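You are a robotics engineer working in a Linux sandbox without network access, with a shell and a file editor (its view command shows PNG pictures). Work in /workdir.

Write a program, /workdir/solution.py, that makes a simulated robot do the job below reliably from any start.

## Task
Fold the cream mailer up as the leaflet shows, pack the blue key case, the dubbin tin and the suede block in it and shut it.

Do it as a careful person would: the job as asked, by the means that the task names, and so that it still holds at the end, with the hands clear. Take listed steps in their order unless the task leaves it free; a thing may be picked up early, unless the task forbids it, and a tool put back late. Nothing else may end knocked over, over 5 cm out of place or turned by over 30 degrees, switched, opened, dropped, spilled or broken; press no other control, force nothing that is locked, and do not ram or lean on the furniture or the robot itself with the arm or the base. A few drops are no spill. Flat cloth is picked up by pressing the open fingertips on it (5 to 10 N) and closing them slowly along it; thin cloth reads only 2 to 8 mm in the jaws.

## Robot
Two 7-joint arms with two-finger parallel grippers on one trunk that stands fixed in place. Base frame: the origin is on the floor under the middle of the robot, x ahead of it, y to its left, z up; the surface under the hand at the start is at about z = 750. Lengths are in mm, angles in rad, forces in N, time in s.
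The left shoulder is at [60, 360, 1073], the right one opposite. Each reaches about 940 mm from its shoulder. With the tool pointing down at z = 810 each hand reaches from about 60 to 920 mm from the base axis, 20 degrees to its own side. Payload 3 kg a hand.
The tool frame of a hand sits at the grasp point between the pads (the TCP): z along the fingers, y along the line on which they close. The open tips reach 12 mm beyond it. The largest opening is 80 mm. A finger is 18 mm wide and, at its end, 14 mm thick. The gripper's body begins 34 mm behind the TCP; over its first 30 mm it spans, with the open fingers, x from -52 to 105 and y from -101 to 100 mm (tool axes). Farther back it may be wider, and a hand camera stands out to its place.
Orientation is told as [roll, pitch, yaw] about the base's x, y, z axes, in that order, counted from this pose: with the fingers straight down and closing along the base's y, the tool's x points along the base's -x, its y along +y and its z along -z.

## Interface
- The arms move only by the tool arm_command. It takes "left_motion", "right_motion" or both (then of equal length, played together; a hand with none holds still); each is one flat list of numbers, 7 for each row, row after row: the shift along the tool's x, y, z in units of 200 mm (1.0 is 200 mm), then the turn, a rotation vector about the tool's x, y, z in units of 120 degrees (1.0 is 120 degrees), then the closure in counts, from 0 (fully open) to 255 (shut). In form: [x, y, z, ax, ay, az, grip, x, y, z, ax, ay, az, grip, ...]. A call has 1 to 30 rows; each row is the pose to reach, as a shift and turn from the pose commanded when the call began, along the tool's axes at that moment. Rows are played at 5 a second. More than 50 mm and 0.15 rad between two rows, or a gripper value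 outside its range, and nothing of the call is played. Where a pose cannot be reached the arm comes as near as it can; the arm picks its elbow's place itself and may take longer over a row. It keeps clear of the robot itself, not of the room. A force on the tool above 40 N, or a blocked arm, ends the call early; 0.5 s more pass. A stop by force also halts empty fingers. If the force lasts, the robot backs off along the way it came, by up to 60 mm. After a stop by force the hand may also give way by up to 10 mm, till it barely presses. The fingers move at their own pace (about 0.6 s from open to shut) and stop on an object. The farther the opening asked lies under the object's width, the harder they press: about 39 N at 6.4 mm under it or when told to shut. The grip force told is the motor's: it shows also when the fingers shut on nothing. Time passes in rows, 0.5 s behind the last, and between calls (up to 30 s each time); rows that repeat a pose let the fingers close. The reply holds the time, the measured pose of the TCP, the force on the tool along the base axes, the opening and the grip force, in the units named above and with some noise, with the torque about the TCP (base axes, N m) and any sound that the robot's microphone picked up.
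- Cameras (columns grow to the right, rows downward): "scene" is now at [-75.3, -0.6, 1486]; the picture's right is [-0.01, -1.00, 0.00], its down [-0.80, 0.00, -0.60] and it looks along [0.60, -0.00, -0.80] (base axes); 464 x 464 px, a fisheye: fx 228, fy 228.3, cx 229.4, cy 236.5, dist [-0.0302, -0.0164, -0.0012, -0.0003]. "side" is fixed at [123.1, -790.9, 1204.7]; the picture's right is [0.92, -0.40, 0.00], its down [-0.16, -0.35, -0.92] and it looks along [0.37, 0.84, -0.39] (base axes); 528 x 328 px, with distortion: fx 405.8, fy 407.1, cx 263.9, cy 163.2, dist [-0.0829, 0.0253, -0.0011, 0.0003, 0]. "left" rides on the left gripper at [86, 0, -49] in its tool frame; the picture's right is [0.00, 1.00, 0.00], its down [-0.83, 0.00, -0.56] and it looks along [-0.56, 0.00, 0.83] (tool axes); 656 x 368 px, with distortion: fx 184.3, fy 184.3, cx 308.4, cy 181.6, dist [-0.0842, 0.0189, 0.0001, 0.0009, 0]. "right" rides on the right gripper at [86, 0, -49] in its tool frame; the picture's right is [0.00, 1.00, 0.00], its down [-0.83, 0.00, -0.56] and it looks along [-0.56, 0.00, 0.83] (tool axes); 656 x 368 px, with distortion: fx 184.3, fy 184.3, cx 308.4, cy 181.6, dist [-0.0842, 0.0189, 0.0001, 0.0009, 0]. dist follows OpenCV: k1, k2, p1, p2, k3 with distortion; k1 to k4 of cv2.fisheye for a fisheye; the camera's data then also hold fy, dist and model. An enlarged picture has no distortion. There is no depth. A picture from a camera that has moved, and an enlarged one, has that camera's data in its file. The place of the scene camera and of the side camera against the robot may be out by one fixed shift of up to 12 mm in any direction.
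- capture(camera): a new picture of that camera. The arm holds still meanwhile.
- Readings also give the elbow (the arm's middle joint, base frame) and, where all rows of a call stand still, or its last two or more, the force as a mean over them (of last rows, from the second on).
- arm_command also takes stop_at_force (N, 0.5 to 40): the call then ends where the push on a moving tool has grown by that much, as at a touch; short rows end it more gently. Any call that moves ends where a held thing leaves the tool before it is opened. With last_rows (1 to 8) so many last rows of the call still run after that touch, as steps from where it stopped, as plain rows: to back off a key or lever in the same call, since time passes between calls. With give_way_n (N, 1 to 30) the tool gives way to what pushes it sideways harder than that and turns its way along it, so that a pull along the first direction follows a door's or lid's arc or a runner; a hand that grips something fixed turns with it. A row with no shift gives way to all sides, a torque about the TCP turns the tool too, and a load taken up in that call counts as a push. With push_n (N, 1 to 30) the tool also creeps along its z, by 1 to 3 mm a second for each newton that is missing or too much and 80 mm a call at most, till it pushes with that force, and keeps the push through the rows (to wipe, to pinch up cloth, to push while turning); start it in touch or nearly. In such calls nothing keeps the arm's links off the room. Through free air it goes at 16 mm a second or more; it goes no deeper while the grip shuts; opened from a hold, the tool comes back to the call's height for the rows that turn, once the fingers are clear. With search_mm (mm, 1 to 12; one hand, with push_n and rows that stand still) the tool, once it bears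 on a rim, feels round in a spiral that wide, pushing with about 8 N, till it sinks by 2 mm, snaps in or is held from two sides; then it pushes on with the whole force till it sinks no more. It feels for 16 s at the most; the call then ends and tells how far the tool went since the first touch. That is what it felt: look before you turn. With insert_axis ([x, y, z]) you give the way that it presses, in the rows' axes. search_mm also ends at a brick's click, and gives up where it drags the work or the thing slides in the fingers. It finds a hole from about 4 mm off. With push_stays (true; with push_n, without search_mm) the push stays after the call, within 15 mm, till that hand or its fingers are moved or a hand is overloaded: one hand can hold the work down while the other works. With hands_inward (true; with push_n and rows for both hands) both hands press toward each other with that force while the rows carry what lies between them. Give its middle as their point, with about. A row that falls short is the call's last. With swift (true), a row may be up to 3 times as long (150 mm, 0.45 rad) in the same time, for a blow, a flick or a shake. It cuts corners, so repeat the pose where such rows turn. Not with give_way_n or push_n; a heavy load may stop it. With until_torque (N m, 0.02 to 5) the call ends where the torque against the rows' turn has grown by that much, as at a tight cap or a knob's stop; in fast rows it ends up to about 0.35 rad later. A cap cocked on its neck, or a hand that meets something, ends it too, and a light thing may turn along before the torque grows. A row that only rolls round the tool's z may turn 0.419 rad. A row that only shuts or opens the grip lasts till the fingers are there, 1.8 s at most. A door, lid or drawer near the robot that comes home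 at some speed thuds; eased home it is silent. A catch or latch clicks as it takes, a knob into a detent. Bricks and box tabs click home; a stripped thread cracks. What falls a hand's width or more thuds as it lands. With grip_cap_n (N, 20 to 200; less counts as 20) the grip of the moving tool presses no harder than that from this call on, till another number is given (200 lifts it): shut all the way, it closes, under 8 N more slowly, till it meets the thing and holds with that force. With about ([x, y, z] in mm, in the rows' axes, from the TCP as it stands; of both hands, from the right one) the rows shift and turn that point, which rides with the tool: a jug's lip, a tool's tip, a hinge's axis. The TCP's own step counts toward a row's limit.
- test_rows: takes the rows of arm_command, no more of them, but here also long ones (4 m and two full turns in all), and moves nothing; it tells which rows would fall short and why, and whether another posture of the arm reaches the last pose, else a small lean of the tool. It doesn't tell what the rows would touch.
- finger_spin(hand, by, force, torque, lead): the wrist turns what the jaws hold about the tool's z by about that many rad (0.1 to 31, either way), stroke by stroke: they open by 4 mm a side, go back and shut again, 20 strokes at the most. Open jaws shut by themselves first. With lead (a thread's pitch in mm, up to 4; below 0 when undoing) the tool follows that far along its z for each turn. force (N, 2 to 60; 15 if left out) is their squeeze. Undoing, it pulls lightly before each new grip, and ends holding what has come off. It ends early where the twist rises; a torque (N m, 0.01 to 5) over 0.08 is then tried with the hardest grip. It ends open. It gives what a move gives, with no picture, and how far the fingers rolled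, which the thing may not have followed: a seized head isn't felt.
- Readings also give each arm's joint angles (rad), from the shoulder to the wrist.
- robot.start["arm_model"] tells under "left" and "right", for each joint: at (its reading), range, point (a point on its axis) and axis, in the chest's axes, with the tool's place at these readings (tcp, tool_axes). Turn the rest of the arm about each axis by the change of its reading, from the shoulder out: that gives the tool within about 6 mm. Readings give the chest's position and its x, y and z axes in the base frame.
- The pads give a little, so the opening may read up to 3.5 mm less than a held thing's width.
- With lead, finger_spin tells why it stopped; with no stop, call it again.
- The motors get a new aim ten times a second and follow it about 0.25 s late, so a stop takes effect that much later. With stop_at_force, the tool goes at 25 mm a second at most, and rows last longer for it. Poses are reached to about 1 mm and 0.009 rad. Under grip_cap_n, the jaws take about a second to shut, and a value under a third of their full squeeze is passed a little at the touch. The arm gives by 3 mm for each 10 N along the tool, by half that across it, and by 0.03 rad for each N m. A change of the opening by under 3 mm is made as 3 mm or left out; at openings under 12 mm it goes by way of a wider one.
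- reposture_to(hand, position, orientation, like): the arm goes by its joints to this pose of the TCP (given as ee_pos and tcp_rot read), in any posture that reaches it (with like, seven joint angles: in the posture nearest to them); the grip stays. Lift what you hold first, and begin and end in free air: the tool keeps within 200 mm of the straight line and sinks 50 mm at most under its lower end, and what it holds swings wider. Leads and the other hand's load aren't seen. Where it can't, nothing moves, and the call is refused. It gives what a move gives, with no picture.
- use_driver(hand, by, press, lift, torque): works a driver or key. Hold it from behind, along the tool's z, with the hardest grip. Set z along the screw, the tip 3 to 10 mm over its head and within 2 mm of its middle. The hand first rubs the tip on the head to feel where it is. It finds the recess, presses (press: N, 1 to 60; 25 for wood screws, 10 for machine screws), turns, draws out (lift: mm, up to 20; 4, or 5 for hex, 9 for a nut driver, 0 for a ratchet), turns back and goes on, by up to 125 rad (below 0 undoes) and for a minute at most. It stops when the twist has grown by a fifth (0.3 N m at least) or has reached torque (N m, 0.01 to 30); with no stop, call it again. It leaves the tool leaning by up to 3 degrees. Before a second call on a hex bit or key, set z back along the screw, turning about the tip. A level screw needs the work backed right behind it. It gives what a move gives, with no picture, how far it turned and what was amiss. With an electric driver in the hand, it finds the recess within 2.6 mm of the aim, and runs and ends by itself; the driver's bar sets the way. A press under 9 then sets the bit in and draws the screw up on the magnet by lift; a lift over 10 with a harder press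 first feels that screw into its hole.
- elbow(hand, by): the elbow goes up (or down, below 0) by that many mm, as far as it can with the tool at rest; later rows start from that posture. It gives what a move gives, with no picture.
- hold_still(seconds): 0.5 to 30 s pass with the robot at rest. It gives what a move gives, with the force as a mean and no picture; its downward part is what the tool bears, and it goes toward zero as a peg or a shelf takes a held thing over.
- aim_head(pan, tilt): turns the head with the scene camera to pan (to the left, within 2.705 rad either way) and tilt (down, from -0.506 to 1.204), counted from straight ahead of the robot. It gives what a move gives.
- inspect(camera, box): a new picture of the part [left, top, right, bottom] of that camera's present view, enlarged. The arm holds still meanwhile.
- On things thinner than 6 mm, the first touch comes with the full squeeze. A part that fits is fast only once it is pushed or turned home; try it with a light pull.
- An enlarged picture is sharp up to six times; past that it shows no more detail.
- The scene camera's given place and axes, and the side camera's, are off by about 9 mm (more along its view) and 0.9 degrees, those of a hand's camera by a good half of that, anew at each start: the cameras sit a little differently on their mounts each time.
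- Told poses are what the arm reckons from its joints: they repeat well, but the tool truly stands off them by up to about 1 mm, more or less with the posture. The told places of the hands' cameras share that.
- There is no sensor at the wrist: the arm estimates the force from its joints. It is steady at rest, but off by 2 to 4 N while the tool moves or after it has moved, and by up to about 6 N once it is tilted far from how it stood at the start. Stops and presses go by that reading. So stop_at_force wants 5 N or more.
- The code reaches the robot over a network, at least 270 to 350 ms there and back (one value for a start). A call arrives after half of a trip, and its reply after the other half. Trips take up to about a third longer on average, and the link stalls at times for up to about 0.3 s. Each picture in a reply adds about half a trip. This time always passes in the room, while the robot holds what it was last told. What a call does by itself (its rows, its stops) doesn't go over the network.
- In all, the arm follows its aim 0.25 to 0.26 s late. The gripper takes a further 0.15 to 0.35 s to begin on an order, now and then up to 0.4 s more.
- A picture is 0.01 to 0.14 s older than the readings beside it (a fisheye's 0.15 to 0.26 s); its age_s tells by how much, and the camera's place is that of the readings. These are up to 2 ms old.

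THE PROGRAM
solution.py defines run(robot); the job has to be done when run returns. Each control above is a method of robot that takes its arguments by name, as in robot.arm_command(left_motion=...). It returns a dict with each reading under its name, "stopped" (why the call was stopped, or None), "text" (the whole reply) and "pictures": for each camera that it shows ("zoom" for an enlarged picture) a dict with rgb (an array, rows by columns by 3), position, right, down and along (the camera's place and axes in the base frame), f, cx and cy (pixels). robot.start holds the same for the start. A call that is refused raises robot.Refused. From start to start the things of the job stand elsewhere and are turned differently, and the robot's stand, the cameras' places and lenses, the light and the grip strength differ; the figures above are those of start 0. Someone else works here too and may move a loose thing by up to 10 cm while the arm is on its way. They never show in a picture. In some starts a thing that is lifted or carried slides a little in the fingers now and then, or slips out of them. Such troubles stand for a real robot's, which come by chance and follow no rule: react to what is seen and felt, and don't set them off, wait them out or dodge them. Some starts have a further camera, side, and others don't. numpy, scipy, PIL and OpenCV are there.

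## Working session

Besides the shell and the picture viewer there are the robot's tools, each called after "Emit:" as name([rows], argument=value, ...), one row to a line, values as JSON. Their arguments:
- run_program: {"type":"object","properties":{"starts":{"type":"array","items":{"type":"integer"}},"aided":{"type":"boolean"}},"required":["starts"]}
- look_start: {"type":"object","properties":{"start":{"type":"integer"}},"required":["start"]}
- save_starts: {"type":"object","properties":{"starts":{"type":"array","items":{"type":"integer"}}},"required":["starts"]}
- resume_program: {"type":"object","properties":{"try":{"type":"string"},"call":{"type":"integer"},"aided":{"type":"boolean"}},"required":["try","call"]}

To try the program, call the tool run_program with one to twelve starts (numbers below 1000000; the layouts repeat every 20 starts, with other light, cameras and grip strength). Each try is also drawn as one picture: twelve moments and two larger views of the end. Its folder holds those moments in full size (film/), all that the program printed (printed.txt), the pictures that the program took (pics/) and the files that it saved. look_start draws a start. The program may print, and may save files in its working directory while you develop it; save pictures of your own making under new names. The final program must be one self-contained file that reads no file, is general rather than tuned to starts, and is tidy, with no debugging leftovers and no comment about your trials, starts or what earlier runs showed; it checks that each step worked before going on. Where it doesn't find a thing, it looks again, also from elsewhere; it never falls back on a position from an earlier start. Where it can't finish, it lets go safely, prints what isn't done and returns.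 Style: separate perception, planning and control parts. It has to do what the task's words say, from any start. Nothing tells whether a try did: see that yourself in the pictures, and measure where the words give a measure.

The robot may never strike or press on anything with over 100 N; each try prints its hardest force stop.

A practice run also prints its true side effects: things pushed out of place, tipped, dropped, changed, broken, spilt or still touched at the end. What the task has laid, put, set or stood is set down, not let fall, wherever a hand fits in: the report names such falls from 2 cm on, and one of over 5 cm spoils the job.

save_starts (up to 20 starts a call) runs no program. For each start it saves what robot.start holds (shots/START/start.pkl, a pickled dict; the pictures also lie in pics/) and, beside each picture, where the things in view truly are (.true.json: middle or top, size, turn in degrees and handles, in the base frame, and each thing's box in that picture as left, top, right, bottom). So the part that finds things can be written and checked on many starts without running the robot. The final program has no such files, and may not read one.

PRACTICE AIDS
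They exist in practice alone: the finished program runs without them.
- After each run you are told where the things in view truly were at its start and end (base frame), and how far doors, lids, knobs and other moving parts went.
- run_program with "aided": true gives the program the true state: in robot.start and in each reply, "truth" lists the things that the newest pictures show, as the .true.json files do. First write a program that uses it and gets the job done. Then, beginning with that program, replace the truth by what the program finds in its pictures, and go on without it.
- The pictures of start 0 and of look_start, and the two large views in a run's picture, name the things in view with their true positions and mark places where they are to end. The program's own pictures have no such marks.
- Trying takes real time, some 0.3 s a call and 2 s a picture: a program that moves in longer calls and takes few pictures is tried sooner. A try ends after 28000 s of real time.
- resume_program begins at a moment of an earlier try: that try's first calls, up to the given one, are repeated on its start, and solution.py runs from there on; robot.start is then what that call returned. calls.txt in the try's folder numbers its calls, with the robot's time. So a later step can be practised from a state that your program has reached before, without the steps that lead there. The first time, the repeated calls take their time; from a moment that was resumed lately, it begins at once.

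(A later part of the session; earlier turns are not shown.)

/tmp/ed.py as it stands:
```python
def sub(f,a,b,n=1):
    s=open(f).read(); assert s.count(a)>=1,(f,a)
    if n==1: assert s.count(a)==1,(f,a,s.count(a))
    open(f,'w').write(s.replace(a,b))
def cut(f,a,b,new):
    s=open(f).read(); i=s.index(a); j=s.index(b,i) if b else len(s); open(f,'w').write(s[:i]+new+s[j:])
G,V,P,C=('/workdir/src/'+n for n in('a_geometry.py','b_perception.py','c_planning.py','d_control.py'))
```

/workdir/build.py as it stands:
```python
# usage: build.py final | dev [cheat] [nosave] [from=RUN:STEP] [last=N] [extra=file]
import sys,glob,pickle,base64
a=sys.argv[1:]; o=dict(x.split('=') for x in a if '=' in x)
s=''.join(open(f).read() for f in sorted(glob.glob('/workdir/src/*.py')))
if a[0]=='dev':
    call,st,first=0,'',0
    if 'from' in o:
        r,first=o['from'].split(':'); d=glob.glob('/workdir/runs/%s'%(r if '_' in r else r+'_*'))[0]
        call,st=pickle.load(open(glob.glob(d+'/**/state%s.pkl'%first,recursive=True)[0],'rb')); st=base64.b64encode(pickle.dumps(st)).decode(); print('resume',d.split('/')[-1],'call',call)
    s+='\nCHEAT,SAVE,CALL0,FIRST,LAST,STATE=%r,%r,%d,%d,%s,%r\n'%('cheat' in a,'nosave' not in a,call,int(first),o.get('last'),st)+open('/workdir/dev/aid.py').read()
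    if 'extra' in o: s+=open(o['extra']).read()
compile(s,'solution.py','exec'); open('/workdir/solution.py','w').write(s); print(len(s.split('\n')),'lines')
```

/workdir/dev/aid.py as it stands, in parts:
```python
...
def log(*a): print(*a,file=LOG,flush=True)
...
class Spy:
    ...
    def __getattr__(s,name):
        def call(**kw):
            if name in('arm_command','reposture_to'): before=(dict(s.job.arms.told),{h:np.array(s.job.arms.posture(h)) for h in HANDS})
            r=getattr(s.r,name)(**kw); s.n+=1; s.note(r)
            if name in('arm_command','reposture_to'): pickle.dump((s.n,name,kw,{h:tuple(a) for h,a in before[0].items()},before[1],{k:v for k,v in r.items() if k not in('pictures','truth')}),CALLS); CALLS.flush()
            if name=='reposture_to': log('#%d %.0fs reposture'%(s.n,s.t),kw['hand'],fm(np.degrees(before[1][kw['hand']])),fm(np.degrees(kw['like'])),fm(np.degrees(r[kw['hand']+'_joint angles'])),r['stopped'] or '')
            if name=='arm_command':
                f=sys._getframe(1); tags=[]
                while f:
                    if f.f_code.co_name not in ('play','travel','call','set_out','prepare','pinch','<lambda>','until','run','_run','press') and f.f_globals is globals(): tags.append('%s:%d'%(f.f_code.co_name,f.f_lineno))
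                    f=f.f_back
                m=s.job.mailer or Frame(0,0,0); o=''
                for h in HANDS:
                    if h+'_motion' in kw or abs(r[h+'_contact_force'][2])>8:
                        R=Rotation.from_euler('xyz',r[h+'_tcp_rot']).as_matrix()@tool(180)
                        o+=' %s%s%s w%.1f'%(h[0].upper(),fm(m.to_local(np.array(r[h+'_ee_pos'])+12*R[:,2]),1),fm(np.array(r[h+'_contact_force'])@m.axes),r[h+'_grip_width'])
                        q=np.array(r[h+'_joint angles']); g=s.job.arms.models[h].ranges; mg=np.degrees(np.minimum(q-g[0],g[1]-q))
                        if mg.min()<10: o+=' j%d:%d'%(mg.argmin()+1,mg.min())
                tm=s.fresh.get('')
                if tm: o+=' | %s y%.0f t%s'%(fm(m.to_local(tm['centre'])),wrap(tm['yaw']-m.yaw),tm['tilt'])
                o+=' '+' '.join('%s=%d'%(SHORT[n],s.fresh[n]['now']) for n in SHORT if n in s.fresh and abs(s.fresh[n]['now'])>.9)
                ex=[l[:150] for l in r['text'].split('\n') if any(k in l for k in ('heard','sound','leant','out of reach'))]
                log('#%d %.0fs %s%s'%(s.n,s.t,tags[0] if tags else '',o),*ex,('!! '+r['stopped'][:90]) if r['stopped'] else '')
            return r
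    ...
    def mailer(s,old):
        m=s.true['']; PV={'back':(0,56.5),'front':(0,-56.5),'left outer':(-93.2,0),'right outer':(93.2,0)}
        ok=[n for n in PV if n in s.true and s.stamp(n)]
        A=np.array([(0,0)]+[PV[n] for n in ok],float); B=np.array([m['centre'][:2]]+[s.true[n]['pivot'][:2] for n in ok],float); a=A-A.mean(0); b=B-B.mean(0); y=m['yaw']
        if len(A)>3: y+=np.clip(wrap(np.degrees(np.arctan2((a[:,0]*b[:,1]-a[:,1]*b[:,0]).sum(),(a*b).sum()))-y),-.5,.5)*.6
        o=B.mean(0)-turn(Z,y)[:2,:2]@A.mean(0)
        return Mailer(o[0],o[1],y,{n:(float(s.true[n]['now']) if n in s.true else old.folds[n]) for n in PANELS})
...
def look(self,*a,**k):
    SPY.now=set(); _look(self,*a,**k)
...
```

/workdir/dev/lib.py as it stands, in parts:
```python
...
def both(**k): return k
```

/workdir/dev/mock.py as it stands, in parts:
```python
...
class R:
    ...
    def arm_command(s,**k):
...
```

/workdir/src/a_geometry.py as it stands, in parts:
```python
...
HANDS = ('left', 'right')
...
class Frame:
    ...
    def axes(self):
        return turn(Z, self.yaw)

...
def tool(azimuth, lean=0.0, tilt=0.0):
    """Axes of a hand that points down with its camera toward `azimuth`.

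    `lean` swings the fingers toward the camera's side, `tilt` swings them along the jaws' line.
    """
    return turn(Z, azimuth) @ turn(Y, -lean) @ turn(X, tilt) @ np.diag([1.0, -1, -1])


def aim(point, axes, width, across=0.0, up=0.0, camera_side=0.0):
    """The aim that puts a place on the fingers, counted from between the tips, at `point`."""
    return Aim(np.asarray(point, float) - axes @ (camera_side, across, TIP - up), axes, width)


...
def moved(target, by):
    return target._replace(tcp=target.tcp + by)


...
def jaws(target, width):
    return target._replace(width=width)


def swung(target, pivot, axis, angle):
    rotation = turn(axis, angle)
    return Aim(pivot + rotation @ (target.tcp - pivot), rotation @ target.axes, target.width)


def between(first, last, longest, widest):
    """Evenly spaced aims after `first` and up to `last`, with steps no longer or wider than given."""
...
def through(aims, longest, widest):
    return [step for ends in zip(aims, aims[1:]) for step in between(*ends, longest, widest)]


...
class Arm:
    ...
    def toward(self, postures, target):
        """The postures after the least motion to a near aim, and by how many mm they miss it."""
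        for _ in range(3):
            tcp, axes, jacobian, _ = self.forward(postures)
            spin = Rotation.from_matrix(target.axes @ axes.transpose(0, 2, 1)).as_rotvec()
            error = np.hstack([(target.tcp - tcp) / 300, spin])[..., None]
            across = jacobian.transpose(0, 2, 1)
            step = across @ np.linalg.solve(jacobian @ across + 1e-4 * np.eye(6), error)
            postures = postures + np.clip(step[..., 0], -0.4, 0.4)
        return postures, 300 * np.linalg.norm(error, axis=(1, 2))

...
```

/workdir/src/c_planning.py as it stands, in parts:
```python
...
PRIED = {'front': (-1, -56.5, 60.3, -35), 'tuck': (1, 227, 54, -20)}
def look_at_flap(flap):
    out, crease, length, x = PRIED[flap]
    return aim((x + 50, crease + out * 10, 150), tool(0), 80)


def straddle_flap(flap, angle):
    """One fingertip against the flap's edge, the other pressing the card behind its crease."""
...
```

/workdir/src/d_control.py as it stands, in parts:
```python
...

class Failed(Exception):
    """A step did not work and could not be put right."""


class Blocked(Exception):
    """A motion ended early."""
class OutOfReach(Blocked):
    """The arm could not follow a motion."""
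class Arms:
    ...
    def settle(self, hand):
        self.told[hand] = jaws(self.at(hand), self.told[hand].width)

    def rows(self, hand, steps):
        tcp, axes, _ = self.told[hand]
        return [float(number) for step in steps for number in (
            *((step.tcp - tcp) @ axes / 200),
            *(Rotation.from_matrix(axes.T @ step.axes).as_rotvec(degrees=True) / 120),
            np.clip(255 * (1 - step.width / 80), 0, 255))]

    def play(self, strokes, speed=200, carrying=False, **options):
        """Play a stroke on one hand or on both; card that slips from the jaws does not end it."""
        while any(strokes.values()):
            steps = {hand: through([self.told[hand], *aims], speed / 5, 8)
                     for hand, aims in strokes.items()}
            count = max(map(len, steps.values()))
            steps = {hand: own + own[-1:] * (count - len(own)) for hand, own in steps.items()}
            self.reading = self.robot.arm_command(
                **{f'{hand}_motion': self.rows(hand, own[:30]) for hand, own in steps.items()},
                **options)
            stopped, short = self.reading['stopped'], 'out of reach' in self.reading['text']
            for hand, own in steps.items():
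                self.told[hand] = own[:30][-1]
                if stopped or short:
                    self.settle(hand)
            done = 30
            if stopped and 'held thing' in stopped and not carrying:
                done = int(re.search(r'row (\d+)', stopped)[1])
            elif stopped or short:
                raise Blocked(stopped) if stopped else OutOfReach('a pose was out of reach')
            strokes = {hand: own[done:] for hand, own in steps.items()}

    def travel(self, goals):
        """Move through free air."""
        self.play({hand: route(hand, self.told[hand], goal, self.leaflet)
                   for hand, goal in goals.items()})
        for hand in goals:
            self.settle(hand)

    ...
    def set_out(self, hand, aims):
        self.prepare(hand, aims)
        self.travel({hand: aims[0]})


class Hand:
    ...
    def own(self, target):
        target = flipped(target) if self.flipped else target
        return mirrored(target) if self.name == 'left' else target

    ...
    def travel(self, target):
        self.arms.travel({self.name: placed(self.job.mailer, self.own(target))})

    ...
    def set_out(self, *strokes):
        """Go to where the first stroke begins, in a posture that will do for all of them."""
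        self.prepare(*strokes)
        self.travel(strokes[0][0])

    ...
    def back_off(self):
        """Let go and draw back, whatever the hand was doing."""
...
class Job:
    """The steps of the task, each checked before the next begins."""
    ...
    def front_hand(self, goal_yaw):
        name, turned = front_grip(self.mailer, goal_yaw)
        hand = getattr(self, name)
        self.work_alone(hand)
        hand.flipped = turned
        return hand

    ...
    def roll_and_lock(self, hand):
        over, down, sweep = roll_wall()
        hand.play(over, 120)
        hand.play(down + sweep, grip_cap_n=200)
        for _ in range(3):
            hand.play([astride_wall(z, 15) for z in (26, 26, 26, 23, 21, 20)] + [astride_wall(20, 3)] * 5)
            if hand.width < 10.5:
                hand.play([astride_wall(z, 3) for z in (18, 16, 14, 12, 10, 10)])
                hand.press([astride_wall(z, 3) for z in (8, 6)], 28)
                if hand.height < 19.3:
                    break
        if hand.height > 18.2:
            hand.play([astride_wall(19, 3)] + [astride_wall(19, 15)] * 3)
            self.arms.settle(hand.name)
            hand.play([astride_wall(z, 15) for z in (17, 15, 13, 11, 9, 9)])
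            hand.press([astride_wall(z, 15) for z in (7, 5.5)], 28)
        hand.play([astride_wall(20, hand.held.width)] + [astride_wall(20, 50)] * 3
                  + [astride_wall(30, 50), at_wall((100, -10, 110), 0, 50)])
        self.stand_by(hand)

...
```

```bash
cd /workdir; cat > /tmp/p3.py <<'E'
exec(open('/tmp/ed.py').read())
cut(C,'    def play(self, strokes, speed=200, carrying=False, **options):','    def travel(self, goals):','''    def send(self, steps, options):
        """Make one call. Return the number of rows that were played, and why it ended early."""
        self.reading = self.robot.arm_command(
            **{f'{hand}_motion': self.rows(hand, own) for hand, own in steps.items()}, **options)
        self.told.update({hand: own[-1] for hand, own in steps.items()})
        stopped = self.reading['stopped']
        if stopped or 'out of reach' in self.reading['text']:
            for hand in steps:
                self.settle(hand)
            if not stopped:
                raise OutOfReach('a pose was out of reach')
            self.press_again(*(hand for hand in HANDS if hand not in steps))
        row = re.search(r'row (\\d+)', stopped or '')
        return int(row[1]) if row else MAX_ROWS, stopped

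    def press_again(self, *hands):
        """A stop leaves both arms slack; a hand that was holding the work takes up its aim again."""
        for hand in hands:
            wanted = self.told[hand]
            self.settle(hand)
            if np.linalg.norm(wanted.tcp - self.told[hand].tcp) > 2:
                steps = between(self.told[hand], wanted, 3, 2)
                self.send({hand: steps[:MAX_ROWS - 1] + [wanted]}, {})

    def play(self, strokes, speed=200, carrying=False, jolts=0, **options):
        """Play a stroke on one hand or on both.

        Card that slips from the jaws does not end it, nor do up to `jolts` stops by force.
        """
        while any(strokes.values()):
            steps = {hand: through([self.told[hand], *aims], speed / 5, 8)
                     for hand, aims in strokes.items()}
            count = max(map(len, steps.values()))
            steps = {hand: own + own[-1:] * (count - len(own)) for hand, own in steps.items()}
            done, stopped = self.send({hand: own[:MAX_ROWS] for hand, own in steps.items()}, options)
            if stopped and 'held thing' not in stopped:
                done, jolts = done - 1, jolts - 1
            if stopped and (carrying or jolts < 0):
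                raise Blocked(stopped)
            strokes = {hand: own[done:] for hand, own in steps.items()}

''')
sub(C,'class Failed(Exception):','MAX_ROWS = 30\n\n\nclass Failed(Exception):')
sub(G,'''        for _ in range(3):
            tcp, axes, jacobian, _''','''        for _ in range(8):
            tcp, axes, jacobian, _''')
sub(G,'''            across = jacobian.transpose(0, 2, 1)
''','''            if np.abs(error).max() < 0.003:
                break
            across = jacobian.transpose(0, 2, 1)
''')
sub(G,'1e-4 * np.eye(6)','1e-3 * np.eye(6)')
s=open('dev/aid.py').read()
s=s.replace("'run','_run','press')","'run','_run','press','send')")
open('dev/aid.py','w').write(s)
E
python3 /tmp/p3.py; cat > dev/x_pry.py <<'E'

def trial(job,hand,flap,tilt0,shift,force,squeeze,pre=1.5,cap=20,push=None):
    out, crease, length, x = PRIED[flap]; width=min(80,length+18)
    def at(gap,z,tilt): return aim((x,crease+out*(length+gap),z),tool(0,0,out*tilt),width,across=-out*width/2)
    st=[at(6,z,-3.5) for z in (25,7,7,4.5,3,1.8,0.6)]+[at(g,0.3,-3.5) for g in (4,2,0,-pre)]
    st+=[at(-pre,z,t) for z,t in ((0,-3),(-1,(tilt0-3)/2),(-2.5,tilt0),(-4,tilt0),(-4,tilt0))]
    hand.play(st,grip_cap_n=200)
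    hand.play([moved(hand.held,(hand.push-force)/2.3*Z)]*2)
    f0=hand.push
    hand.play([jaws(moved(hand.held,-0.05*r*Z-out*shift*min(1,r/3)*Y),width-squeeze) for r in range(1,5)],grip_cap_n=cap)
    rd=job.arms.reading; gf=rd[hand.name+'_finger_force']; f1=np.array(rd[hand.name+'_contact_force'])@job.mailer.axes; w=hand.width
    held=jaws(hand.held,hand.width); pivot=held.tcp+held.axes@(0,out*(held.width/2+11),9)
    kw=dict(push_n=push) if push else {}
    hand.play([jaws(swung(held,pivot,X,out*(t-tilt0)),held.width-4) for t in (0.5,2.5,5,8,8)],**kw)
    a=SPY.fresh[flap]['now'] if flap in SPY.fresh else -99; f2=hand.push; gf2=job.arms.reading[hand.name+'_finger_force']; w2=hand.width
    h=jaws(hand.held,hand.width+3); hand.play([moved(h,z*Z) for z in (4,10,16)]+[jaws(moved(h,30*Z),80)],grip_cap_n=200); job.arms.settle(hand.name)
    return 'a=%.0f f0=%.0f gf=%.0f Fo=%.0f w=%.1f | f=%.0f gf=%.0f w=%.1f'%(a,f0,gf,f1[1]*out,w,f2,gf2,w2)
VAR=[dict(tilt0=0,shift=0,force=23,squeeze=5),dict(tilt0=-1.5,shift=0,force=23,squeeze=5),dict(tilt0=-1.5,shift=2,force=23,squeeze=5),dict(tilt0=-2.5,shift=2,force=23,squeeze=5),
     dict(tilt0=-1.5,shift=2,force=16,squeeze=5),dict(tilt0=-2.5,shift=2,force=16,squeeze=5),dict(tilt0=-2.5,shift=4,force=16,squeeze=5),dict(tilt0=-2.5,shift=0,force=16,squeeze=8),dict(tilt0=-2.5,shift=2,force=12,squeeze=5)]
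def stand_front(self):
    hand=self.front_hand(self.mailer.yaw)
    hand.set_out([look_at_flap('front')],straddle_flap('front',0)[0])
    for goal in (moved(self.arms.told[hand.name],30*Z),moved(self.arms.told[hand.name],900*X)):
        r=self.arms.robot.test_rows(**{hand.name+'_motion':self.arms.rows(hand.name,[moved(self.arms.told[hand.name],20*Z),goal])}); log('TEST',{k:str(v)[:600] for k,v in r.items() if k not in('pictures','truth')})
    for rep in range(2):
        for i,v in enumerate(VAR):
            self.look(cameras=(hand.name,))
            try: res=trial(self,hand,'front',**v)
            except Blocked as e:
                res='BLOCKED '+str(e)[:40]; hand.back_off()
            log('TRIAL',i,res); hand.play([moved(look_at_flap('front'),-70*Z)]); self.arms.settle(hand.name)
Job.stand_front=stand_front
E
python3 build.py dev cheat nosave last=3 extra=dev/x_pry.py
```

```text
1902 lines
```

Emit:
run_program(starts=[31,34,38,39,24], aided=true)

```text
start 31: the program ran to its end; ended at 342 s after 181 calls; force stops 3, the hardest at 40 N; side effects: none; picture: runs/046_start31/film.png
truly, at the start (base frame, mm): cream mailer middle [625.0, -182.0, 751.0], turned -5.0 degrees; blue key case middle [537.0, 274.0, 758.0], turned -47.0 degrees; cream mailer inside top [625.0, -178.0, 753.0], turned -5.0 degrees; dubbin tin middle [462.0, -381.0, 758.0], turned 15.0 degrees; suede block middle [774.0, -329.0, 758.0], turned 27.0 degrees; cream mailer lid middle [640.0, -10.0, 751.0], turned to -0.0 degrees (shut 90.0, open 0.0); cream mailer tuck flap middle [647.0, 71.0, 751.0], turned to -0.0 degrees (shut 90.0, open 0.0); cream mailer left lid wing middle [535.0, -1.0, 751.0], turned to 0.0 degrees (shut 90.0, open 0.0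); cream mailer back wall middle [632.0, -95.0, 751.0], turned to -0.0 degrees (shut 90.0, open 0.0); cream mailer right lid wing middle [744.0, -19.0, 751.0], turned to 0.0 degrees (shut 90.0, open 0.0); cream mailer left back ear middle [518.0, -87.0, 751.0], turned to 0.0 degrees (shut 90.0, open 0.0); leaflet middle [910.0, 26.0, 895.0], turned -86.0 degrees; cream mailer right back ear middle [747.0, -107.0, 751.0], turned to 0.0 degrees (shut 90.0, open 0.0); cream mailer left front ear middle [503.0, -258.0, 751.0], turned to -0.0 degrees (shut 90.0, open 0.0); cream mailer left outer wall middle [501.0, -172.0, 751.0], turned to -0.0 degrees (shut 90.0, open 0.0); cream mailer left wall top middle [468.0, -169.0, 751.0], turned to 0.0 degrees (shut 90.0, open 0.0)
truly, at the end (base frame, mm): cream mailer middle [631.0, -59.0, 752.0], turned -6.0 degrees; blue key case middle [613.0, 280.0, 758.0], turned 0.0 degrees; cream mailer inside top [631.0, -55.0, 753.0], turned -6.0 degrees; dubbin tin middle [592.0, -380.0, 758.0], turned 30.0 degrees; suede block middle [773.0, -350.0, 758.0], turned -90.0 degrees; cream mailer front wall middle [622.0, -145.0, 752.0], turned to 0.8 degrees (shut 90.0, open 0.0); cream mailer right front ear middle [736.0, -156.0, 752.0], turned to 0.6 degrees (shut 90.0, open 0.0); cream mailer right outer wall middle [754.0, -72.0, 752.0], turned to 0.1 degrees (shut 90.0, open 0.0); cream mailer left front ear middle [507.0, -131.0, 752.0], turned to 0.0 degrees (shut 90.0, open 0.0); cream mailer left outer wall middle [508.0, -45.0, 752.0], turned to 0.1 degrees (shut 90.0, open 0.0); cream mailer right wall top middle [788.0, -75.0, 752.0], turned to 0.3 degrees (shut 90.0, open 0.0); cream mailer back wall middle [640.0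, 28.0, 752.0], turned to 0.0 degrees (shut 90.0, open 0.0); cream mailer right back ear middle [754.0, 14.0, 752.0], turned to 0.4 degrees (shut 90.0, open 0.0); cream mailer right inner wall middle [821.0, -79.0, 752.0], turned to 0.2 degrees (shut 90.0, open 0.0); cream mailer left wall top middle [474.0, -42.0, 752.0], turned to -0.0 degrees (shut 90.0, open 0.0); cream mailer left back ear middle [526.0, 39.0, 752.0], turned to 0.5 degrees (shut 90.0, open 0.0)
truly, parts that move: cream mailer lid turns from 90 (shut) to 0 (open) degrees: -0 at the start, -0 to -0 on the way, -0 at the end; cream mailer tuck flap turns from 90 (shut) to 0 (open) degrees: -0 at the start, -0 to -0 on the way, -0 at the end; cream mailer left lid wing turns from 90 (shut) to 0 (open) degrees: 0 at the start, 0 to 0 on the way, 0 at the end; cream mailer back wall turns from 90 (shut) to 0 (open) degrees: -0 at the start, -0 to 0.1 on the way, 0 at the end; cream mailer right lid wing turns from 90 (shut) to 0 (open) degrees: 0 at the start, 0 to 0 on the way, 0 at the end; cream mailer left back ear turns from 90 (shut) to 0 (open) degrees: 0 at the start, 0 to 0.5 on the way, 0.5 at the end; cream mailer right back ear turns from 90 (shut) to 0 (open) degrees: 0 at the start, 0 to 0.5 on the way, 0.4 at the end; cream mailer left front ear turns from 90 (shut) to 0 (open) degrees: -0 at the start, -0 to -0 on the way, 0 at the end
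OK 341 s, real 480 s

start 34: the program ran to its end; ended at 144 s after 72 calls; force stops 0; side effects: none; picture: runs/046_start34/film.png
truly, at the start (base frame, mm): cream mailer middle [530.0, 0.0, 751.0], turned 67.0 degrees; blue key case middle [587.0, 334.0, 758.0], turned 70.0 degrees; cream mailer inside top [526.0, 1.0, 753.0], turned 67.0 degrees; dubbin tin middle [401.0, -285.0, 758.0], turned -69.0 degrees; suede block middle [619.0, -249.0, 758.0], turned 6.0 degrees; cream mailer left inner wall middle [454.0, -176.0, 751.0], turned to 0.0 degrees (shut 90.0, open 0.0); cream mailer left wall top middle [467.0, -145.0, 751.0], turned to 0.0 degrees (shut 90.0, open 0.0); cream mailer left front ear middle [563.0, -140.0, 751.0], turned to -0.0 degrees (shut 90.0, open 0.0); cream mailer left outer wall middle [480.0, -114.0, 751.0], turned to -0.0 degrees (shut 90.0, open 0.0); cream mailer left back ear middle [406.0, -72.0, 751.0], turned to 0.0 degrees (shut 90.0, open 0.0); cream mailer front wall middle [609.0, -35.0, 751.0], turned to 0.0 degrees (shut 90.0, open 0.0); cream mailer right back ear middle [497.0, 139.0, 751.0], turned to 0.0 degrees (shut 90.0, open 0.0); cream mailer right inner wall middle [606.0, 175.0, 751.0], turned to 0.0 degrees (shut 90.0, open 0.0); cream mailer right wall top middle [593.0, 144.0, 751.0], turned to 0.0 degrees (shut 90.0, open 0.0); cream mailer right lid wing middle [413.0, 164.0, 751.0], turned to 0.0 degrees (shut 90.0, open 0.0); cream mailer right outer wall middle [579.0, 113.0, 751.0], turned to -0.0 degrees (shut 90.0, open 0.0)
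truly, at the end (base frame, mm): cream mailer middle [530.0, 0.0, 751.0], turned 67.0 degrees; blue key case middle [617.0, 330.0, 758.0], turned -180.0 degrees; cream mailer inside top [526.0, 1.0, 753.0], turned 67.0 degrees; dubbin tin middle [396.0, -280.0, 758.0], turned -60.0 degrees; suede block middle [619.0, -249.0, 758.0], turned 6.0 degrees; cream mailer left inner wall middle [454.0, -176.0, 751.0], turned to 0.0 degrees (shut 90.0, open 0.0); cream mailer left wall top middle [467.0, -145.0, 751.0], turned to 0.0 degrees (shut 90.0, open 0.0); cream mailer left outer wall middle [480.0, -114.0, 751.0], turned to -0.0 degrees (shut 90.0, open 0.0); cream mailer left back ear middle [406.0, -72.0, 751.0], turned to 0.0 degrees (shut 90.0, open 0.0); cream mailer left front ear middle [563.0, -140.0, 751.0], turned to -0.0 degrees (shut 90.0, open 0.0); cream mailer left lid wing middle [329.0, -27.0, 751.0], turned to 0.0 degrees (shut 90.0, open 0.0); cream mailer back wall middle [450.0, 34.0, 751.0], turned to -0.0 degrees (shut 90.0, open 0.0); cream mailer front wall middle [609.0, -35.0, 751.0], turned to 0.0 degrees (shut 90.0, open 0.0); cream mailer lid middle [372.0, 68.0, 751.0], turned to -0.0 degrees (shut 90.0, open 0.0)
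truly, parts that move: cream mailer left inner wall turns from 90 (shut) to 0 (open) degrees: 0 at the start, 0 to 0 on the way, 0 at the end; cream mailer left wall top turns from 90 (shut) to 0 (open) degrees: 0 at the start, 0 to 0 on the way, 0 at the end; cream mailer left front ear turns from 90 (shut) to 0 (open) degrees: -0 at the start, -0 to -0 on the way, -0 at the end; cream mailer left outer wall turns from 90 (shut) to 0 (open) degrees: -0 at the start, -0 to -0 on the way, -0 at the end; cream mailer left back ear turns from 90 (shut) to 0 (open) degrees: 0 at the start, 0 to 0 on the way, 0 at the end; cream mailer front wall turns from 90 (shut) to 0 (open) degrees: 0 at the start, 0 to 0 on the way, 0 at the end; cream mailer right back ear turns from 90 (shut) to 0 (open) degrees: 0 at the start, 0 to 0 on the way, 0 at the end; cream mailer right inner wall turns from 90 (shut) to 0 (open) degrees: 0 at the start, 0 to 0 on the way, 0 at the end
FAILED step 1 the dubbin tin is in the way call 68

start 38: the program ran to its end; ended at 363 s after 185 calls; force stops 2, the hardest at 40 N; side effects: none; picture: runs/046_start38/film.png
truly, at the start (base frame, mm): cream mailer middle [456.0, 34.0, 751.0], turned -75.0 degrees; blue key case middle [694.0, 280.0, 758.0], turned 79.0 degrees; cream mailer inside top [460.0, 35.0, 753.0], turned -75.0 degrees; dubbin tin middle [724.0, -172.0, 758.0], turned 80.0 degrees; suede block middle [613.0, -211.0, 758.0], turned 58.0 degrees; cream mailer left lid wing middle [595.0, 181.0, 751.0], turned to 0.0 degrees (shut 90.0, open 0.0); cream mailer left back ear middle [508.0, 168.0, 751.0], turned to 0.0 degrees (shut 90.0, open 0.0); cream mailer left wall top middle [414.0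, 186.0, 751.0], turned to 0.0 degrees (shut 90.0, open 0.0); cream mailer left inner wall middle [405.0, 218.0, 751.0], turned to 0.0 degrees (shut 90.0, open 0.0); cream mailer left outer wall middle [423.0, 154.0, 751.0], turned to -0.0 degrees (shut 90.0, open 0.0); cream mailer lid middle [622.0, 80.0, 751.0], turned to -0.0 degrees (shut 90.0, open 0.0); cream mailer back wall middle [540.0, 57.0, 751.0], turned to -0.0 degrees (shut 90.0, open 0.0); cream mailer right inner wall middle [507.0, -150.0, 751.0], turned to 0.0 degrees (shut 90.0, open 0.0); cream mailer right wall top middle [498.0, -118.0, 751.0], turned to 0.0 degrees (shut 90.0, open 0.0); cream mailer tuck flap middle [701.0, 102.0, 751.0], turned to -0.0 degrees (shut 90.0, open 0.0); cream mailer left front ear middle [343.0, 122.0, 751.0], turned to -0.0 degrees (shut 90.0, open 0.0)
truly, at the end (base frame, mm): cream mailer middle [575.0, 65.0, 752.0], turned -82.0 degrees; blue key case middle [696.0, 342.0, 758.0], turned -179.0 degrees; cream mailer inside top [579.0, 66.0, 753.0], turned -82.0 degrees; dubbin tin middle [726.0, -208.0, 758.0], turned 90.0 degrees; suede block middle [613.0, -211.0, 758.0], turned 58.0 degrees; cream mailer front wall middle [490.0, 53.0, 752.0], turned to -0.5 degrees (shut 90.0, open 0.0); cream mailer right front ear middle [506.0, -60.0, 752.0], turned to 0.6 degrees (shut 90.0, open 0.0); cream mailer right outer wall middle [592.0, -57.0, 752.0], turned to 0.3 degrees (shut 90.0, open 0.0); cream mailer left front ear middle [475.0, 167.0, 752.0], turned to 0.6 degrees (shut 90.0, open 0.0); cream mailer left outer wall middle [558.0, 188.0, 752.0], turned to 0.4 degrees (shut 90.0, open 0.0); cream mailer right wall top middle [597.0, -91.0, 752.0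], turned to -0.0 degrees (shut 90.0, open 0.0); cream mailer back wall middle [662.0, 77.0, 752.0], turned to 0.1 degrees (shut 90.0, open 0.0); cream mailer right back ear middle [676.0, -37.0, 752.0], turned to 0.2 degrees (shut 90.0, open 0.0); cream mailer left wall top middle [554.0, 222.0, 752.0], turned to -0.1 degrees (shut 90.0, open 0.0); cream mailer right inner wall middle [602.0, -124.0, 752.0], turned to 0.0 degrees (shut 90.0, open 0.0); cream mailer left back ear middle [645.0, 191.0, 752.0], turned to 0.4 degrees (shut 90.0, open 0.0)
truly, parts that move: cream mailer left lid wing turns from 90 (shut) to 0 (open) degrees: 0 at the start, 0 to 0 on the way, 0 at the end; cream mailer left back ear turns from 90 (shut) to 0 (open) degrees: 0 at the start, 0 to 0.4 on the way, 0.4 at the end; cream mailer left wall top turns from 90 (shut) to 0 (open) degrees: 0 at the start, -0.2 to 0 on the way, -0.1 at the end; cream mailer left inner wall turns from 90 (shut) to 0 (open) degrees: 0 at the start, -0.1 to 0 on the way, -0.1 at the end; cream mailer left outer wall turns from 90 (shut) to 0 (open) degrees: -0 at the start, -0 to 0.7 on the way, 0.4 at the end; cream mailer lid turns from 90 (shut) to 0 (open) degrees: -0 at the start, -0 to -0 on the way, -0 at the end; cream mailer back wall turns from 90 (shut) to 0 (open) degrees: -0 at the start, -0 to 0.1 on the way, 0.1 at the end; cream mailer right inner wall turns from 90 (shut) to 0 (open) degrees: 0 at the start, -0.1 to 0 on the way, 0 at the end
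OK 363 s, real 534 s

start 39: the program ran to its end; ended at 334 s after 176 calls; force stops 4, the hardest at 40 N; side effects: none; picture: runs/046_start39/film.png
truly, at the start (base frame, mm): cream mailer middle [535.0, 36.0, 751.0], turned 82.0 degrees; blue key case middle [578.0, 332.0, 758.0], turned 136.0 degrees; cream mailer inside top [531.0, 37.0, 753.0], turned 82.0 degrees; dubbin tin middle [569.0, -248.0, 758.0], turned 47.0 degrees; suede block middle [737.0, -217.0, 758.0], turned -137.0 degrees; cream mailer left inner wall middle [510.0, -153.0, 751.0], turned to 0.0 degrees (shut 90.0, open 0.0); cream mailer left wall top middle [514.0, -120.0, 751.0], turned to 0.0 degrees (shut 90.0, open 0.0); cream mailer left outer wall middle [518.0, -87.0, 751.0], turned to -0.0 degrees (shut 90.0, open 0.0); cream mailer left back ear middle [435.0, -66.0, 751.0], turned to 0.0 degrees (shut 90.0, open 0.0); cream mailer left front ear middle [605.0, -89.0, 751.0], turned to -0.0 degrees (shut 90.0, open 0.0); cream mailer right inner wall middle [560.0, 226.0, 751.0], turned to 0.0 degrees (shut 90.0, open 0.0); cream mailer left lid wing middle [349.0, -45.0, 751.0], turned to 0.0 degrees (shut 90.0, open 0.0); cream mailer right wall top middle [555.0, 193.0, 751.0], turned to 0.0 degrees (shut 90.0, open 0.0); cream mailer right front ear middle [635.0, 139.0, 751.0], turned to -0.0 degrees (shut 90.0, open 0.0); cream mailer right outer wall middle [551.0, 159.0, 751.0], turned to -0.0 degrees (shut 90.0, open 0.0); cream mailer back wall middle [448.0, 48.0, 751.0], turned to -0.0 degrees (shut 90.0, open 0.0)
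truly, at the end (base frame, mm): cream mailer middle [429.0, 55.0, 752.0], turned 81.0 degrees; blue key case middle [611.0, 337.0, 758.0], turned -180.0 degrees; cream mailer inside top [425.0, 56.0, 753.0], turned 81.0 degrees; dubbin tin middle [592.0, -304.0, 758.0], turned 60.0 degrees; suede block middle [731.0, -273.0, 758.0], turned 180.0 degrees; cream mailer front wall middle [515.0, 41.0, 752.0], turned to 0.2 degrees (shut 90.0, open 0.0); cream mailer right front ear middle [532.0, 155.0, 752.0], turned to 0.4 degrees (shut 90.0, open 0.0); cream mailer right outer wall middle [449.0, 178.0, 752.0], turned to 0.2 degrees (shut 90.0, open 0.0); cream mailer left front ear middle [495.0, -72.0, 752.0], turned to 0.4 degrees (shut 90.0, open 0.0); cream mailer left outer wall middle [409.0, -67.0, 752.0], turned to 0.1 degrees (shut 90.0, open 0.0); cream mailer right wall top middle [455.0, 211.0, 752.0], turned to -0.1 degrees (shut 90.0, open 0.0); cream mailer back wall middle [343.0, 69.0, 751.0], turned to -0.0 degrees (shut 90.0, open 0.0); cream mailer right back ear middle [363.0, 182.0, 752.0], turned to 0.3 degrees (shut 90.0, open 0.0); cream mailer left wall top middle [404.0, -101.0, 752.0], turned to -0.1 degrees (shut 90.0, open 0.0); cream mailer right inner wall middle [460.0, 244.0, 752.0], turned to -0.1 degrees (shut 90.0, open 0.0); cream mailer left back ear middle [326.0, -44.0, 752.0], turned to 0.4 degrees (shut 90.0, open 0.0)
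truly, parts that move: cream mailer left inner wall turns from 90 (shut) to 0 (open) degrees: 0 at the start, -0.1 to 0 on the way, -0.1 at the end; cream mailer left wall top turns from 90 (shut) to 0 (open) degrees: 0 at the start, -0.2 to 0 on the way, -0.1 at the end; cream mailer left outer wall turns from 90 (shut) to 0 (open) degrees: -0 at the start, -0 to 0.9 on the way, 0.1 at the end; cream mailer left back ear turns from 90 (shut) to 0 (open) degrees: 0 at the start, 0 to 0.4 on the way, 0.4 at the end; cream mailer left front ear turns from 90 (shut) to 0 (open) degrees: -0 at the start, -0 to 0.5 on the way, 0.4 at the end; cream mailer right inner wall turns from 90 (shut) to 0 (open) degrees: 0 at the start, -0.1 to 0 on the way, -0.1 at the end; cream mailer left lid wing turns from 90 (shut) to 0 (open) degrees: 0 at the start, 0 to 0 on the way, 0 at the end; cream mailer right wall top turns from 90 (shut) to 0 (open) degrees: 0 at the start, -0.1 to 0 on the way, -0.1 at the end
OK 334 s, real 453 s

start 24: the program ran to its end; ended at 135 s after 69 calls; force stops 0; side effects: none; picture: runs/046_start24/film.png
truly, at the start (base frame, mm): cream mailer middle [497.0, 30.0, 751.0], turned -178.0 degrees; blue key case middle [624.0, 351.0, 758.0], turned 118.0 degrees; cream mailer inside top [497.0, 26.0, 753.0], turned -178.0 degrees; dubbin tin middle [708.0, -251.0, 758.0], turned -173.0 degrees; suede block middle [307.0, -217.0, 758.0], turned 91.0 degrees; cream mailer front wall middle [494.0, 117.0, 751.0], turned to 0.0 degrees (shut 90.0, open 0.0); cream mailer left front ear middle [609.0, 119.0, 751.0], turned to -0.0 degrees (shut 90.0, open 0.0); cream mailer left outer wall middle [621.0, 34.0, 751.0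], turned to -0.0 degrees (shut 90.0, open 0.0); leaflet middle [814.0, 124.0, 895.0], turned -88.0 degrees; cream mailer left lid wing middle [606.0, -140.0, 751.0], turned to 0.0 degrees (shut 90.0, open 0.0); cream mailer left wall top middle [654.0, 35.0, 751.0], turned to 0.0 degrees (shut 90.0, open 0.0); cream mailer right front ear middle [379.0, 113.0, 751.0], turned to -0.0 degrees (shut 90.0, open 0.0); cream mailer tuck flap middle [503.0, -224.0, 751.0], turned to -0.0 degrees (shut 90.0, open 0.0); cream mailer left inner wall middle [688.0, 35.0, 751.0], turned to 0.0 degrees (shut 90.0, open 0.0); cream mailer lid middle [501.0, -142.0, 751.0], turned to -0.0 degrees (shut 90.0, open 0.0); cream mailer left back ear middle [614.0, -52.0, 751.0], turned to 0.0 degrees (shut 90.0, open 0.0)
truly, at the end (base frame, mm): cream mailer middle [497.0, 30.0, 751.0], turned -178.0 degrees; blue key case middle [624.0, 351.0, 758.0], turned 118.0 degrees; cream mailer inside top [497.0, 26.0, 753.0], turned -178.0 degrees; dubbin tin middle [704.0, -273.0, 758.0], turned 180.0 degrees; suede block middle [395.0, -282.0, 758.0], turned 0.0 degrees; cream mailer tuck flap middle [503.0, -224.0, 751.0], turned to -0.0 degrees (shut 90.0, open 0.0); cream mailer right lid wing middle [397.0, -145.0, 751.0], turned to 0.0 degrees (shut 90.0, open 0.0); cream mailer lid middle [501.0, -142.0, 751.0], turned to -0.0 degrees (shut 90.0, open 0.0); cream mailer right back ear middle [384.0, -58.0, 751.0], turned to 0.0 degrees (shut 90.0, open 0.0); cream mailer back wall middle [499.0, -57.0, 751.0], turned to -0.0 degrees (shut 90.0, open 0.0); cream mailer left lid wing middle [606.0, -140.0, 751.0], turned to 0.0 degrees (shut 90.0, open 0.0); cream mailer right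 outer wall middle [373.0, 27.0, 751.0], turned to -0.0 degrees (shut 90.0, open 0.0); cream mailer right wall top middle [339.0, 26.0, 751.0], turned to 0.0 degrees (shut 90.0, open 0.0); cream mailer left back ear middle [614.0, -52.0, 751.0], turned to 0.0 degrees (shut 90.0, open 0.0); cream mailer right inner wall middle [305.0, 25.0, 751.0], turned to 0.0 degrees (shut 90.0, open 0.0)
truly, parts that move: cream mailer front wall turns from 90 (shut) to 0 (open) degrees: 0 at the start, 0 to 0 on the way, 0 at the end; cream mailer left front ear turns from 90 (shut) to 0 (open) degrees: -0 at the start, -0 to -0 on the way, -0 at the end; cream mailer left outer wall turns from 90 (shut) to 0 (open) degrees: -0 at the start, -0 to -0 on the way, -0 at the end; cream mailer left lid wing turns from 90 (shut) to 0 (open) degrees: 0 at the start, 0 to 0 on the way, 0 at the end; cream mailer left wall top turns from 90 (shut) to 0 (open) degrees: 0 at the start, 0 to 0 on the way, 0 at the end; cream mailer right front ear turns from 90 (shut) to 0 (open) degrees: -0 at the start, -0 to -0 on the way, -0 at the end; cream mailer tuck flap turns from 90 (shut) to 0 (open) degrees: -0 at the start, -0 to -0 on the way, -0 at the end; cream mailer left inner wall turns from 90 (shut) to 0 (open) degrees: 0 at the start, 0 to 0 on the way, 0 at the end
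FAILED step 1 the suede block is in the way call 65
```

```bash
cd /workdir; grep -h TEST runs/046_start31/log.txt | cut -c1-900; for i in 0 1 2 3 4 5 6 7 8; do echo "V$i"; grep -h "TRIAL $i" runs/046_start*/log.txt | cut -d' ' -f3- | cut -c1-60 | paste - - ; done; grep -E " at \(" runs/046_start24/log.txt | tail -8
```

```text
TEST {'stopped': 'None', 'text': 'every row is in reach', 'every row is in reach': ''}
TEST {'stopped': 'None', 'text': 'right hand would fall short: row 2 (row 2: the arm is stretched; short by 677.0 mm and 0.0 rad; no clear posture reaches the last pose from here)', 'right hand would fall short': 'row 2 (row 2: the arm is stretched; short by 677.0 mm and 0.0 rad; no clear posture reaches the last pose from here)'}
V0
a=10 f0=21 gf=13 Fo=5 w=77.5 | f=19 gf=11 w=76.8	a=10 f0=22 gf=14 Fo=6 w=77.8 | f=16 gf=12 w=77.0
a=10 f0=24 gf=18 Fo=6 w=78.8 | f=21 gf=11 w=78.0	a=10 f0=20 gf=17 Fo=5 w=78.8 | f=16 gf=11 w=78.0
a=10 f0=20 gf=8 Fo=-3 w=76.3 | f=18 gf=7 w=76.0	a=10 f0=23 gf=15 Fo=-1 w=78.7 | f=17 gf=10 w=78.1
V1
a=10 f0=24 gf=6 Fo=11 w=75.0 | f=13 gf=7 w=73.8	a=10 f0=25 gf=8 Fo=7 w=76.5 | f=17 gf=6 w=75.5
a=13 f0=20 gf=15 Fo=3 w=78.4 | f=15 gf=13 w=77.7	a=10 f0=25 gf=10 Fo=5 w=76.3 | f=16 gf=7 w=75.6
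BLOCKED stopped in row 1 (right hand): the force	a=11 f0=21 gf=5 Fo=-1 w=75.0 | f=17 gf=10 w=74.4
V2
a=10 f0=22 gf=7 Fo=10 w=76.0 | f=14 gf=4 w=73.5	BLOCKED stopped in row 2 (right hand): the force
a=12 f0=21 gf=11 Fo=5 w=76.3 | f=17 gf=8 w=75.2	BLOCKED stopped in row 2 (right hand): the force
BLOCKED stopped in row 1 (right hand): the force	a=11 f0=23 gf=6 Fo=3 w=75.3 | f=14 gf=6 w=72.8
V3
BLOCKED stopped in row 3 (right hand): the force	BLOCKED stopped in row 2 (right hand): the force
a=12 f0=20 gf=9 Fo=5 w=76.6 | f=15 gf=5 w=75.2	BLOCKED stopped in row 2 (right hand): the force
BLOCKED stopped in row 5 (right hand): the force	BLOCKED stopped in row 1 (right hand): the force
V4
a=1 f0=17 gf=4 Fo=8 w=74.2 | f=13 gf=0 w=69.5	a=0 f0=15 gf=1 Fo=10 w=73.8 | f=9 gf=0 w=69.2
a=11 f0=16 gf=9 Fo=7 w=76.3 | f=9 gf=4 w=73.8	a=11 f0=18 gf=8 Fo=6 w=75.6 | f=10 gf=6 w=73.5
a=12 f0=15 gf=4 Fo=4 w=74.7 | f=11 gf=6 w=73.2	a=11 f0=15 gf=3 Fo=2 w=74.1 | f=12 gf=7 w=72.8
V5
a=1 f0=17 gf=1 Fo=11 w=73.5 | f=6 gf=0 w=69.5	a=1 f0=16 gf=1 Fo=9 w=73.5 | f=6 gf=0 w=69.5
a=0 f0=16 gf=3 Fo=10 w=73.8 | f=8 gf=0 w=69.6	a=10 f0=16 gf=1 Fo=6 w=73.5 | f=8 gf=6 w=71.0
a=11 f0=16 gf=2 Fo=7 w=73.8 | f=9 gf=5 w=71.9	a=0 f0=16 gf=5 Fo=3 w=75.6 | f=10 gf=0 w=71.6
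V6
a=1 f0=16 gf=1 Fo=12 w=73.5 | f=9 gf=0 w=69.0	a=0 f0=15 gf=4 Fo=14 w=74.2 | f=10 gf=0 w=70.0
a=10 f0=16 gf=4 Fo=8 w=73.8 | f=8 gf=4 w=71.4	a=10 f0=15 gf=3 Fo=11 w=73.8 | f=7 gf=3 w=71.0
a=11 f0=17 gf=4 Fo=7 w=74.4 | f=12 gf=4 w=71.9	a=10 f0=16 gf=3 Fo=10 w=74.1 | f=10 gf=2 w=71.3
V7
a=1 f0=18 gf=3 Fo=9 w=71.5 | f=10 gf=0 w=67.0	a=0 f0=17 gf=4 Fo=8 w=72.0 | f=9 gf=0 w=67.5
a=0 f0=16 gf=3 Fo=6 w=71.4 | f=8 gf=0 w=67.2	a=11 f0=15 gf=1 Fo=2 w=70.3 | f=7 gf=8 w=69.3
a=11 f0=16 gf=3 Fo=2 w=72.2 | f=12 gf=4 w=70.4	a=11 f0=14 gf=4 Fo=0 w=71.9 | f=9 gf=4 w=69.8
V8
a=1 f0=12 gf=2 Fo=11 w=73.8 | f=5 gf=0 w=69.5	a=1 f0=13 gf=3 Fo=10 w=73.8 | f=5 gf=0 w=69.5
a=0 f0=12 gf=2 Fo=6 w=73.5 | f=5 gf=0 w=69.3	a=11 f0=12 gf=4 Fo=10 w=74.2 | f=6 gf=5 w=71.8
a=0 f0=11 gf=2 Fo=5 w=74.1 | f=7 gf=0 w=70.1	a=0 f0=11 gf=2 Fo=6 w=73.5 | f=6 gf=0 w=69.4
   suede block at (307 -217 91) z8 tilt 0 
   suede block at (393 -282 0) z8 tilt 0 
   suede block at (393 -282 0) z8 tilt 0 
   suede block at (394 -282 0) z8 tilt 0 
   suede block at (394 -282 0) z8 tilt 0 
   suede block at (394 -283 0) z8 tilt 0 
   suede block at (394 -283 0) z8 tilt 0 
   suede block at (395 -282 0) z8 tilt 0 
```

```bash
cd /workdir; cat > /tmp/q.py <<'E'
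import re,glob
for d in sorted(glob.glob('runs/045_start*')):
    L=open(d+'/log.txt').read().split('\n'); out=[]
    for i,l in enumerate(L):
        m=re.search(r'lever:(\d+)',l)
        if not m: continue
        ln=int(m[1]); out.append((ln,l))
    lns=sorted({x for x,_ in out})
    s=''
    for ln,l in out:
        flap='T' if re.search(r'[LR]\([-\d.]+ 2\d\d\.',l) else 'F'
        a=re.search(r' %s=(-?\d+)'%flap,l); a=a[1] if a else '0'
        if ln==1403 or ln==lns[0]: s+='\n   %s:'%flap if False else ' | %s'%flap
        if ln>=lns[-2]: s+=' '+a
        if '!!' in l: s+='!%d'%(lns.index(ln))
    print(d[-2:],s)
E
python3 /tmp/q.py; grep "lever" runs/045_start34/log.txt | head -14 | cut -c1-140
```

```text
20  | F 34 11 | F 55 24 | T 34 11 | T 54 24
22  | F 33 11 | F 53 23
23  | F 31 10 | F 52 22!4 | T 2 2 | T 36 13 | T 55 24
24  | F 0!3 | F 34 11!4 | F 54 23 | T 7 7 | T 53 23
26  | F 33 11!4 | F 53 23 | T 9 9 | T 55 24
29  | F 32 11 | F 53 23 | T 6 6 | T 53 23
30  | F 3 3 | F 47 19 | F 52 22
31  | F 0 0 | F 0 0 | F 6 6 | F 7!3 | F 50 22 | T 0 0 | T 0 0 | T 0 0 | T 0 0 | T 0!3 | T 0 0
34  | F 0 0 | F 0 0 | F!2 | F 2 2 | F 33 11 | F!2
37  | F 33 11 | F 53 23 | T 2!3 | T 37 14 | T 54 24
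38  | F 33 12 | F 53 24!4 | T 34 12 | T 47 20
39  | F 2!3 | F 35 13 | F!2 | F 52 22
#52 109s lever:1406 R(-34.1 -77.1 2.2)(-5 1 15) w79.8 | (-0 1 1) y0 t0  
#53 110s lever:1408 R(-34.1 -77.1 1.7)(-9 3 23) w80.1 | (-0 1 1) y0 t0  
#54 117s lever:1409 R(-33.4 -77.5 1.6)(-7 2 23) w78.4 | (0 0 1) y0 t0  
#55 119s lever:1411 R(-32.7 -72.8 19.1)(-6 2 20) w66.5 | (1 -3 1) y0 t0  
#56 122s lever:1412 R(15.0 -67.7 150.1)(-2 -1 -2) w78.4 | (-0 1 1) y-1 t0  
#60 129s lever:1406 R(-35.0 -75.2 1.9)(-6 1 14) w78.8 | (1 3 1) y-0 t0  
#61 130s lever:1408 R(-34.8 -75.5 1.7)(-9 3 22) w79.1 | (1 3 1) y-0 t0  
#62 132s lever:1409 R(-34.1 -75.7 1.6)(-6 2 21) w77.0 | (1 3 1) y-0 t0  
#63 135s lever:1411 R(-33.5 -70.2 18.3)(-7 2 21) w65.5 | (2 1 1) y-0 t0  
#64 137s lever:1412 R(14.5 -66.0 150.9)(0 2 -2) w78.0 | (1 3 2) y-0 t0  
#68 145s lever:1406 R(-33.1 -76.2 1.9)(-4 0 16) w78.0 | (-0 2 1) y-0 t0  
#69 146s lever:1408 R(-33.1 -76.4 1.6)(-6 2 23) w78.4 | (-0 2 1) y-0 t0  
#70 147s lever:1409 R(-32.6 -75.9 1.9)(1 3 3) w78.0 | (0 4 1) y-0 t0  !! stopped in row 1 (right hand): the force on the tool passed its lim
#77 159s lever:1406 R(-33.4 -76.2 2.1)(-6 2 18) w78.4 | (1 2 1) y0 t0  
```

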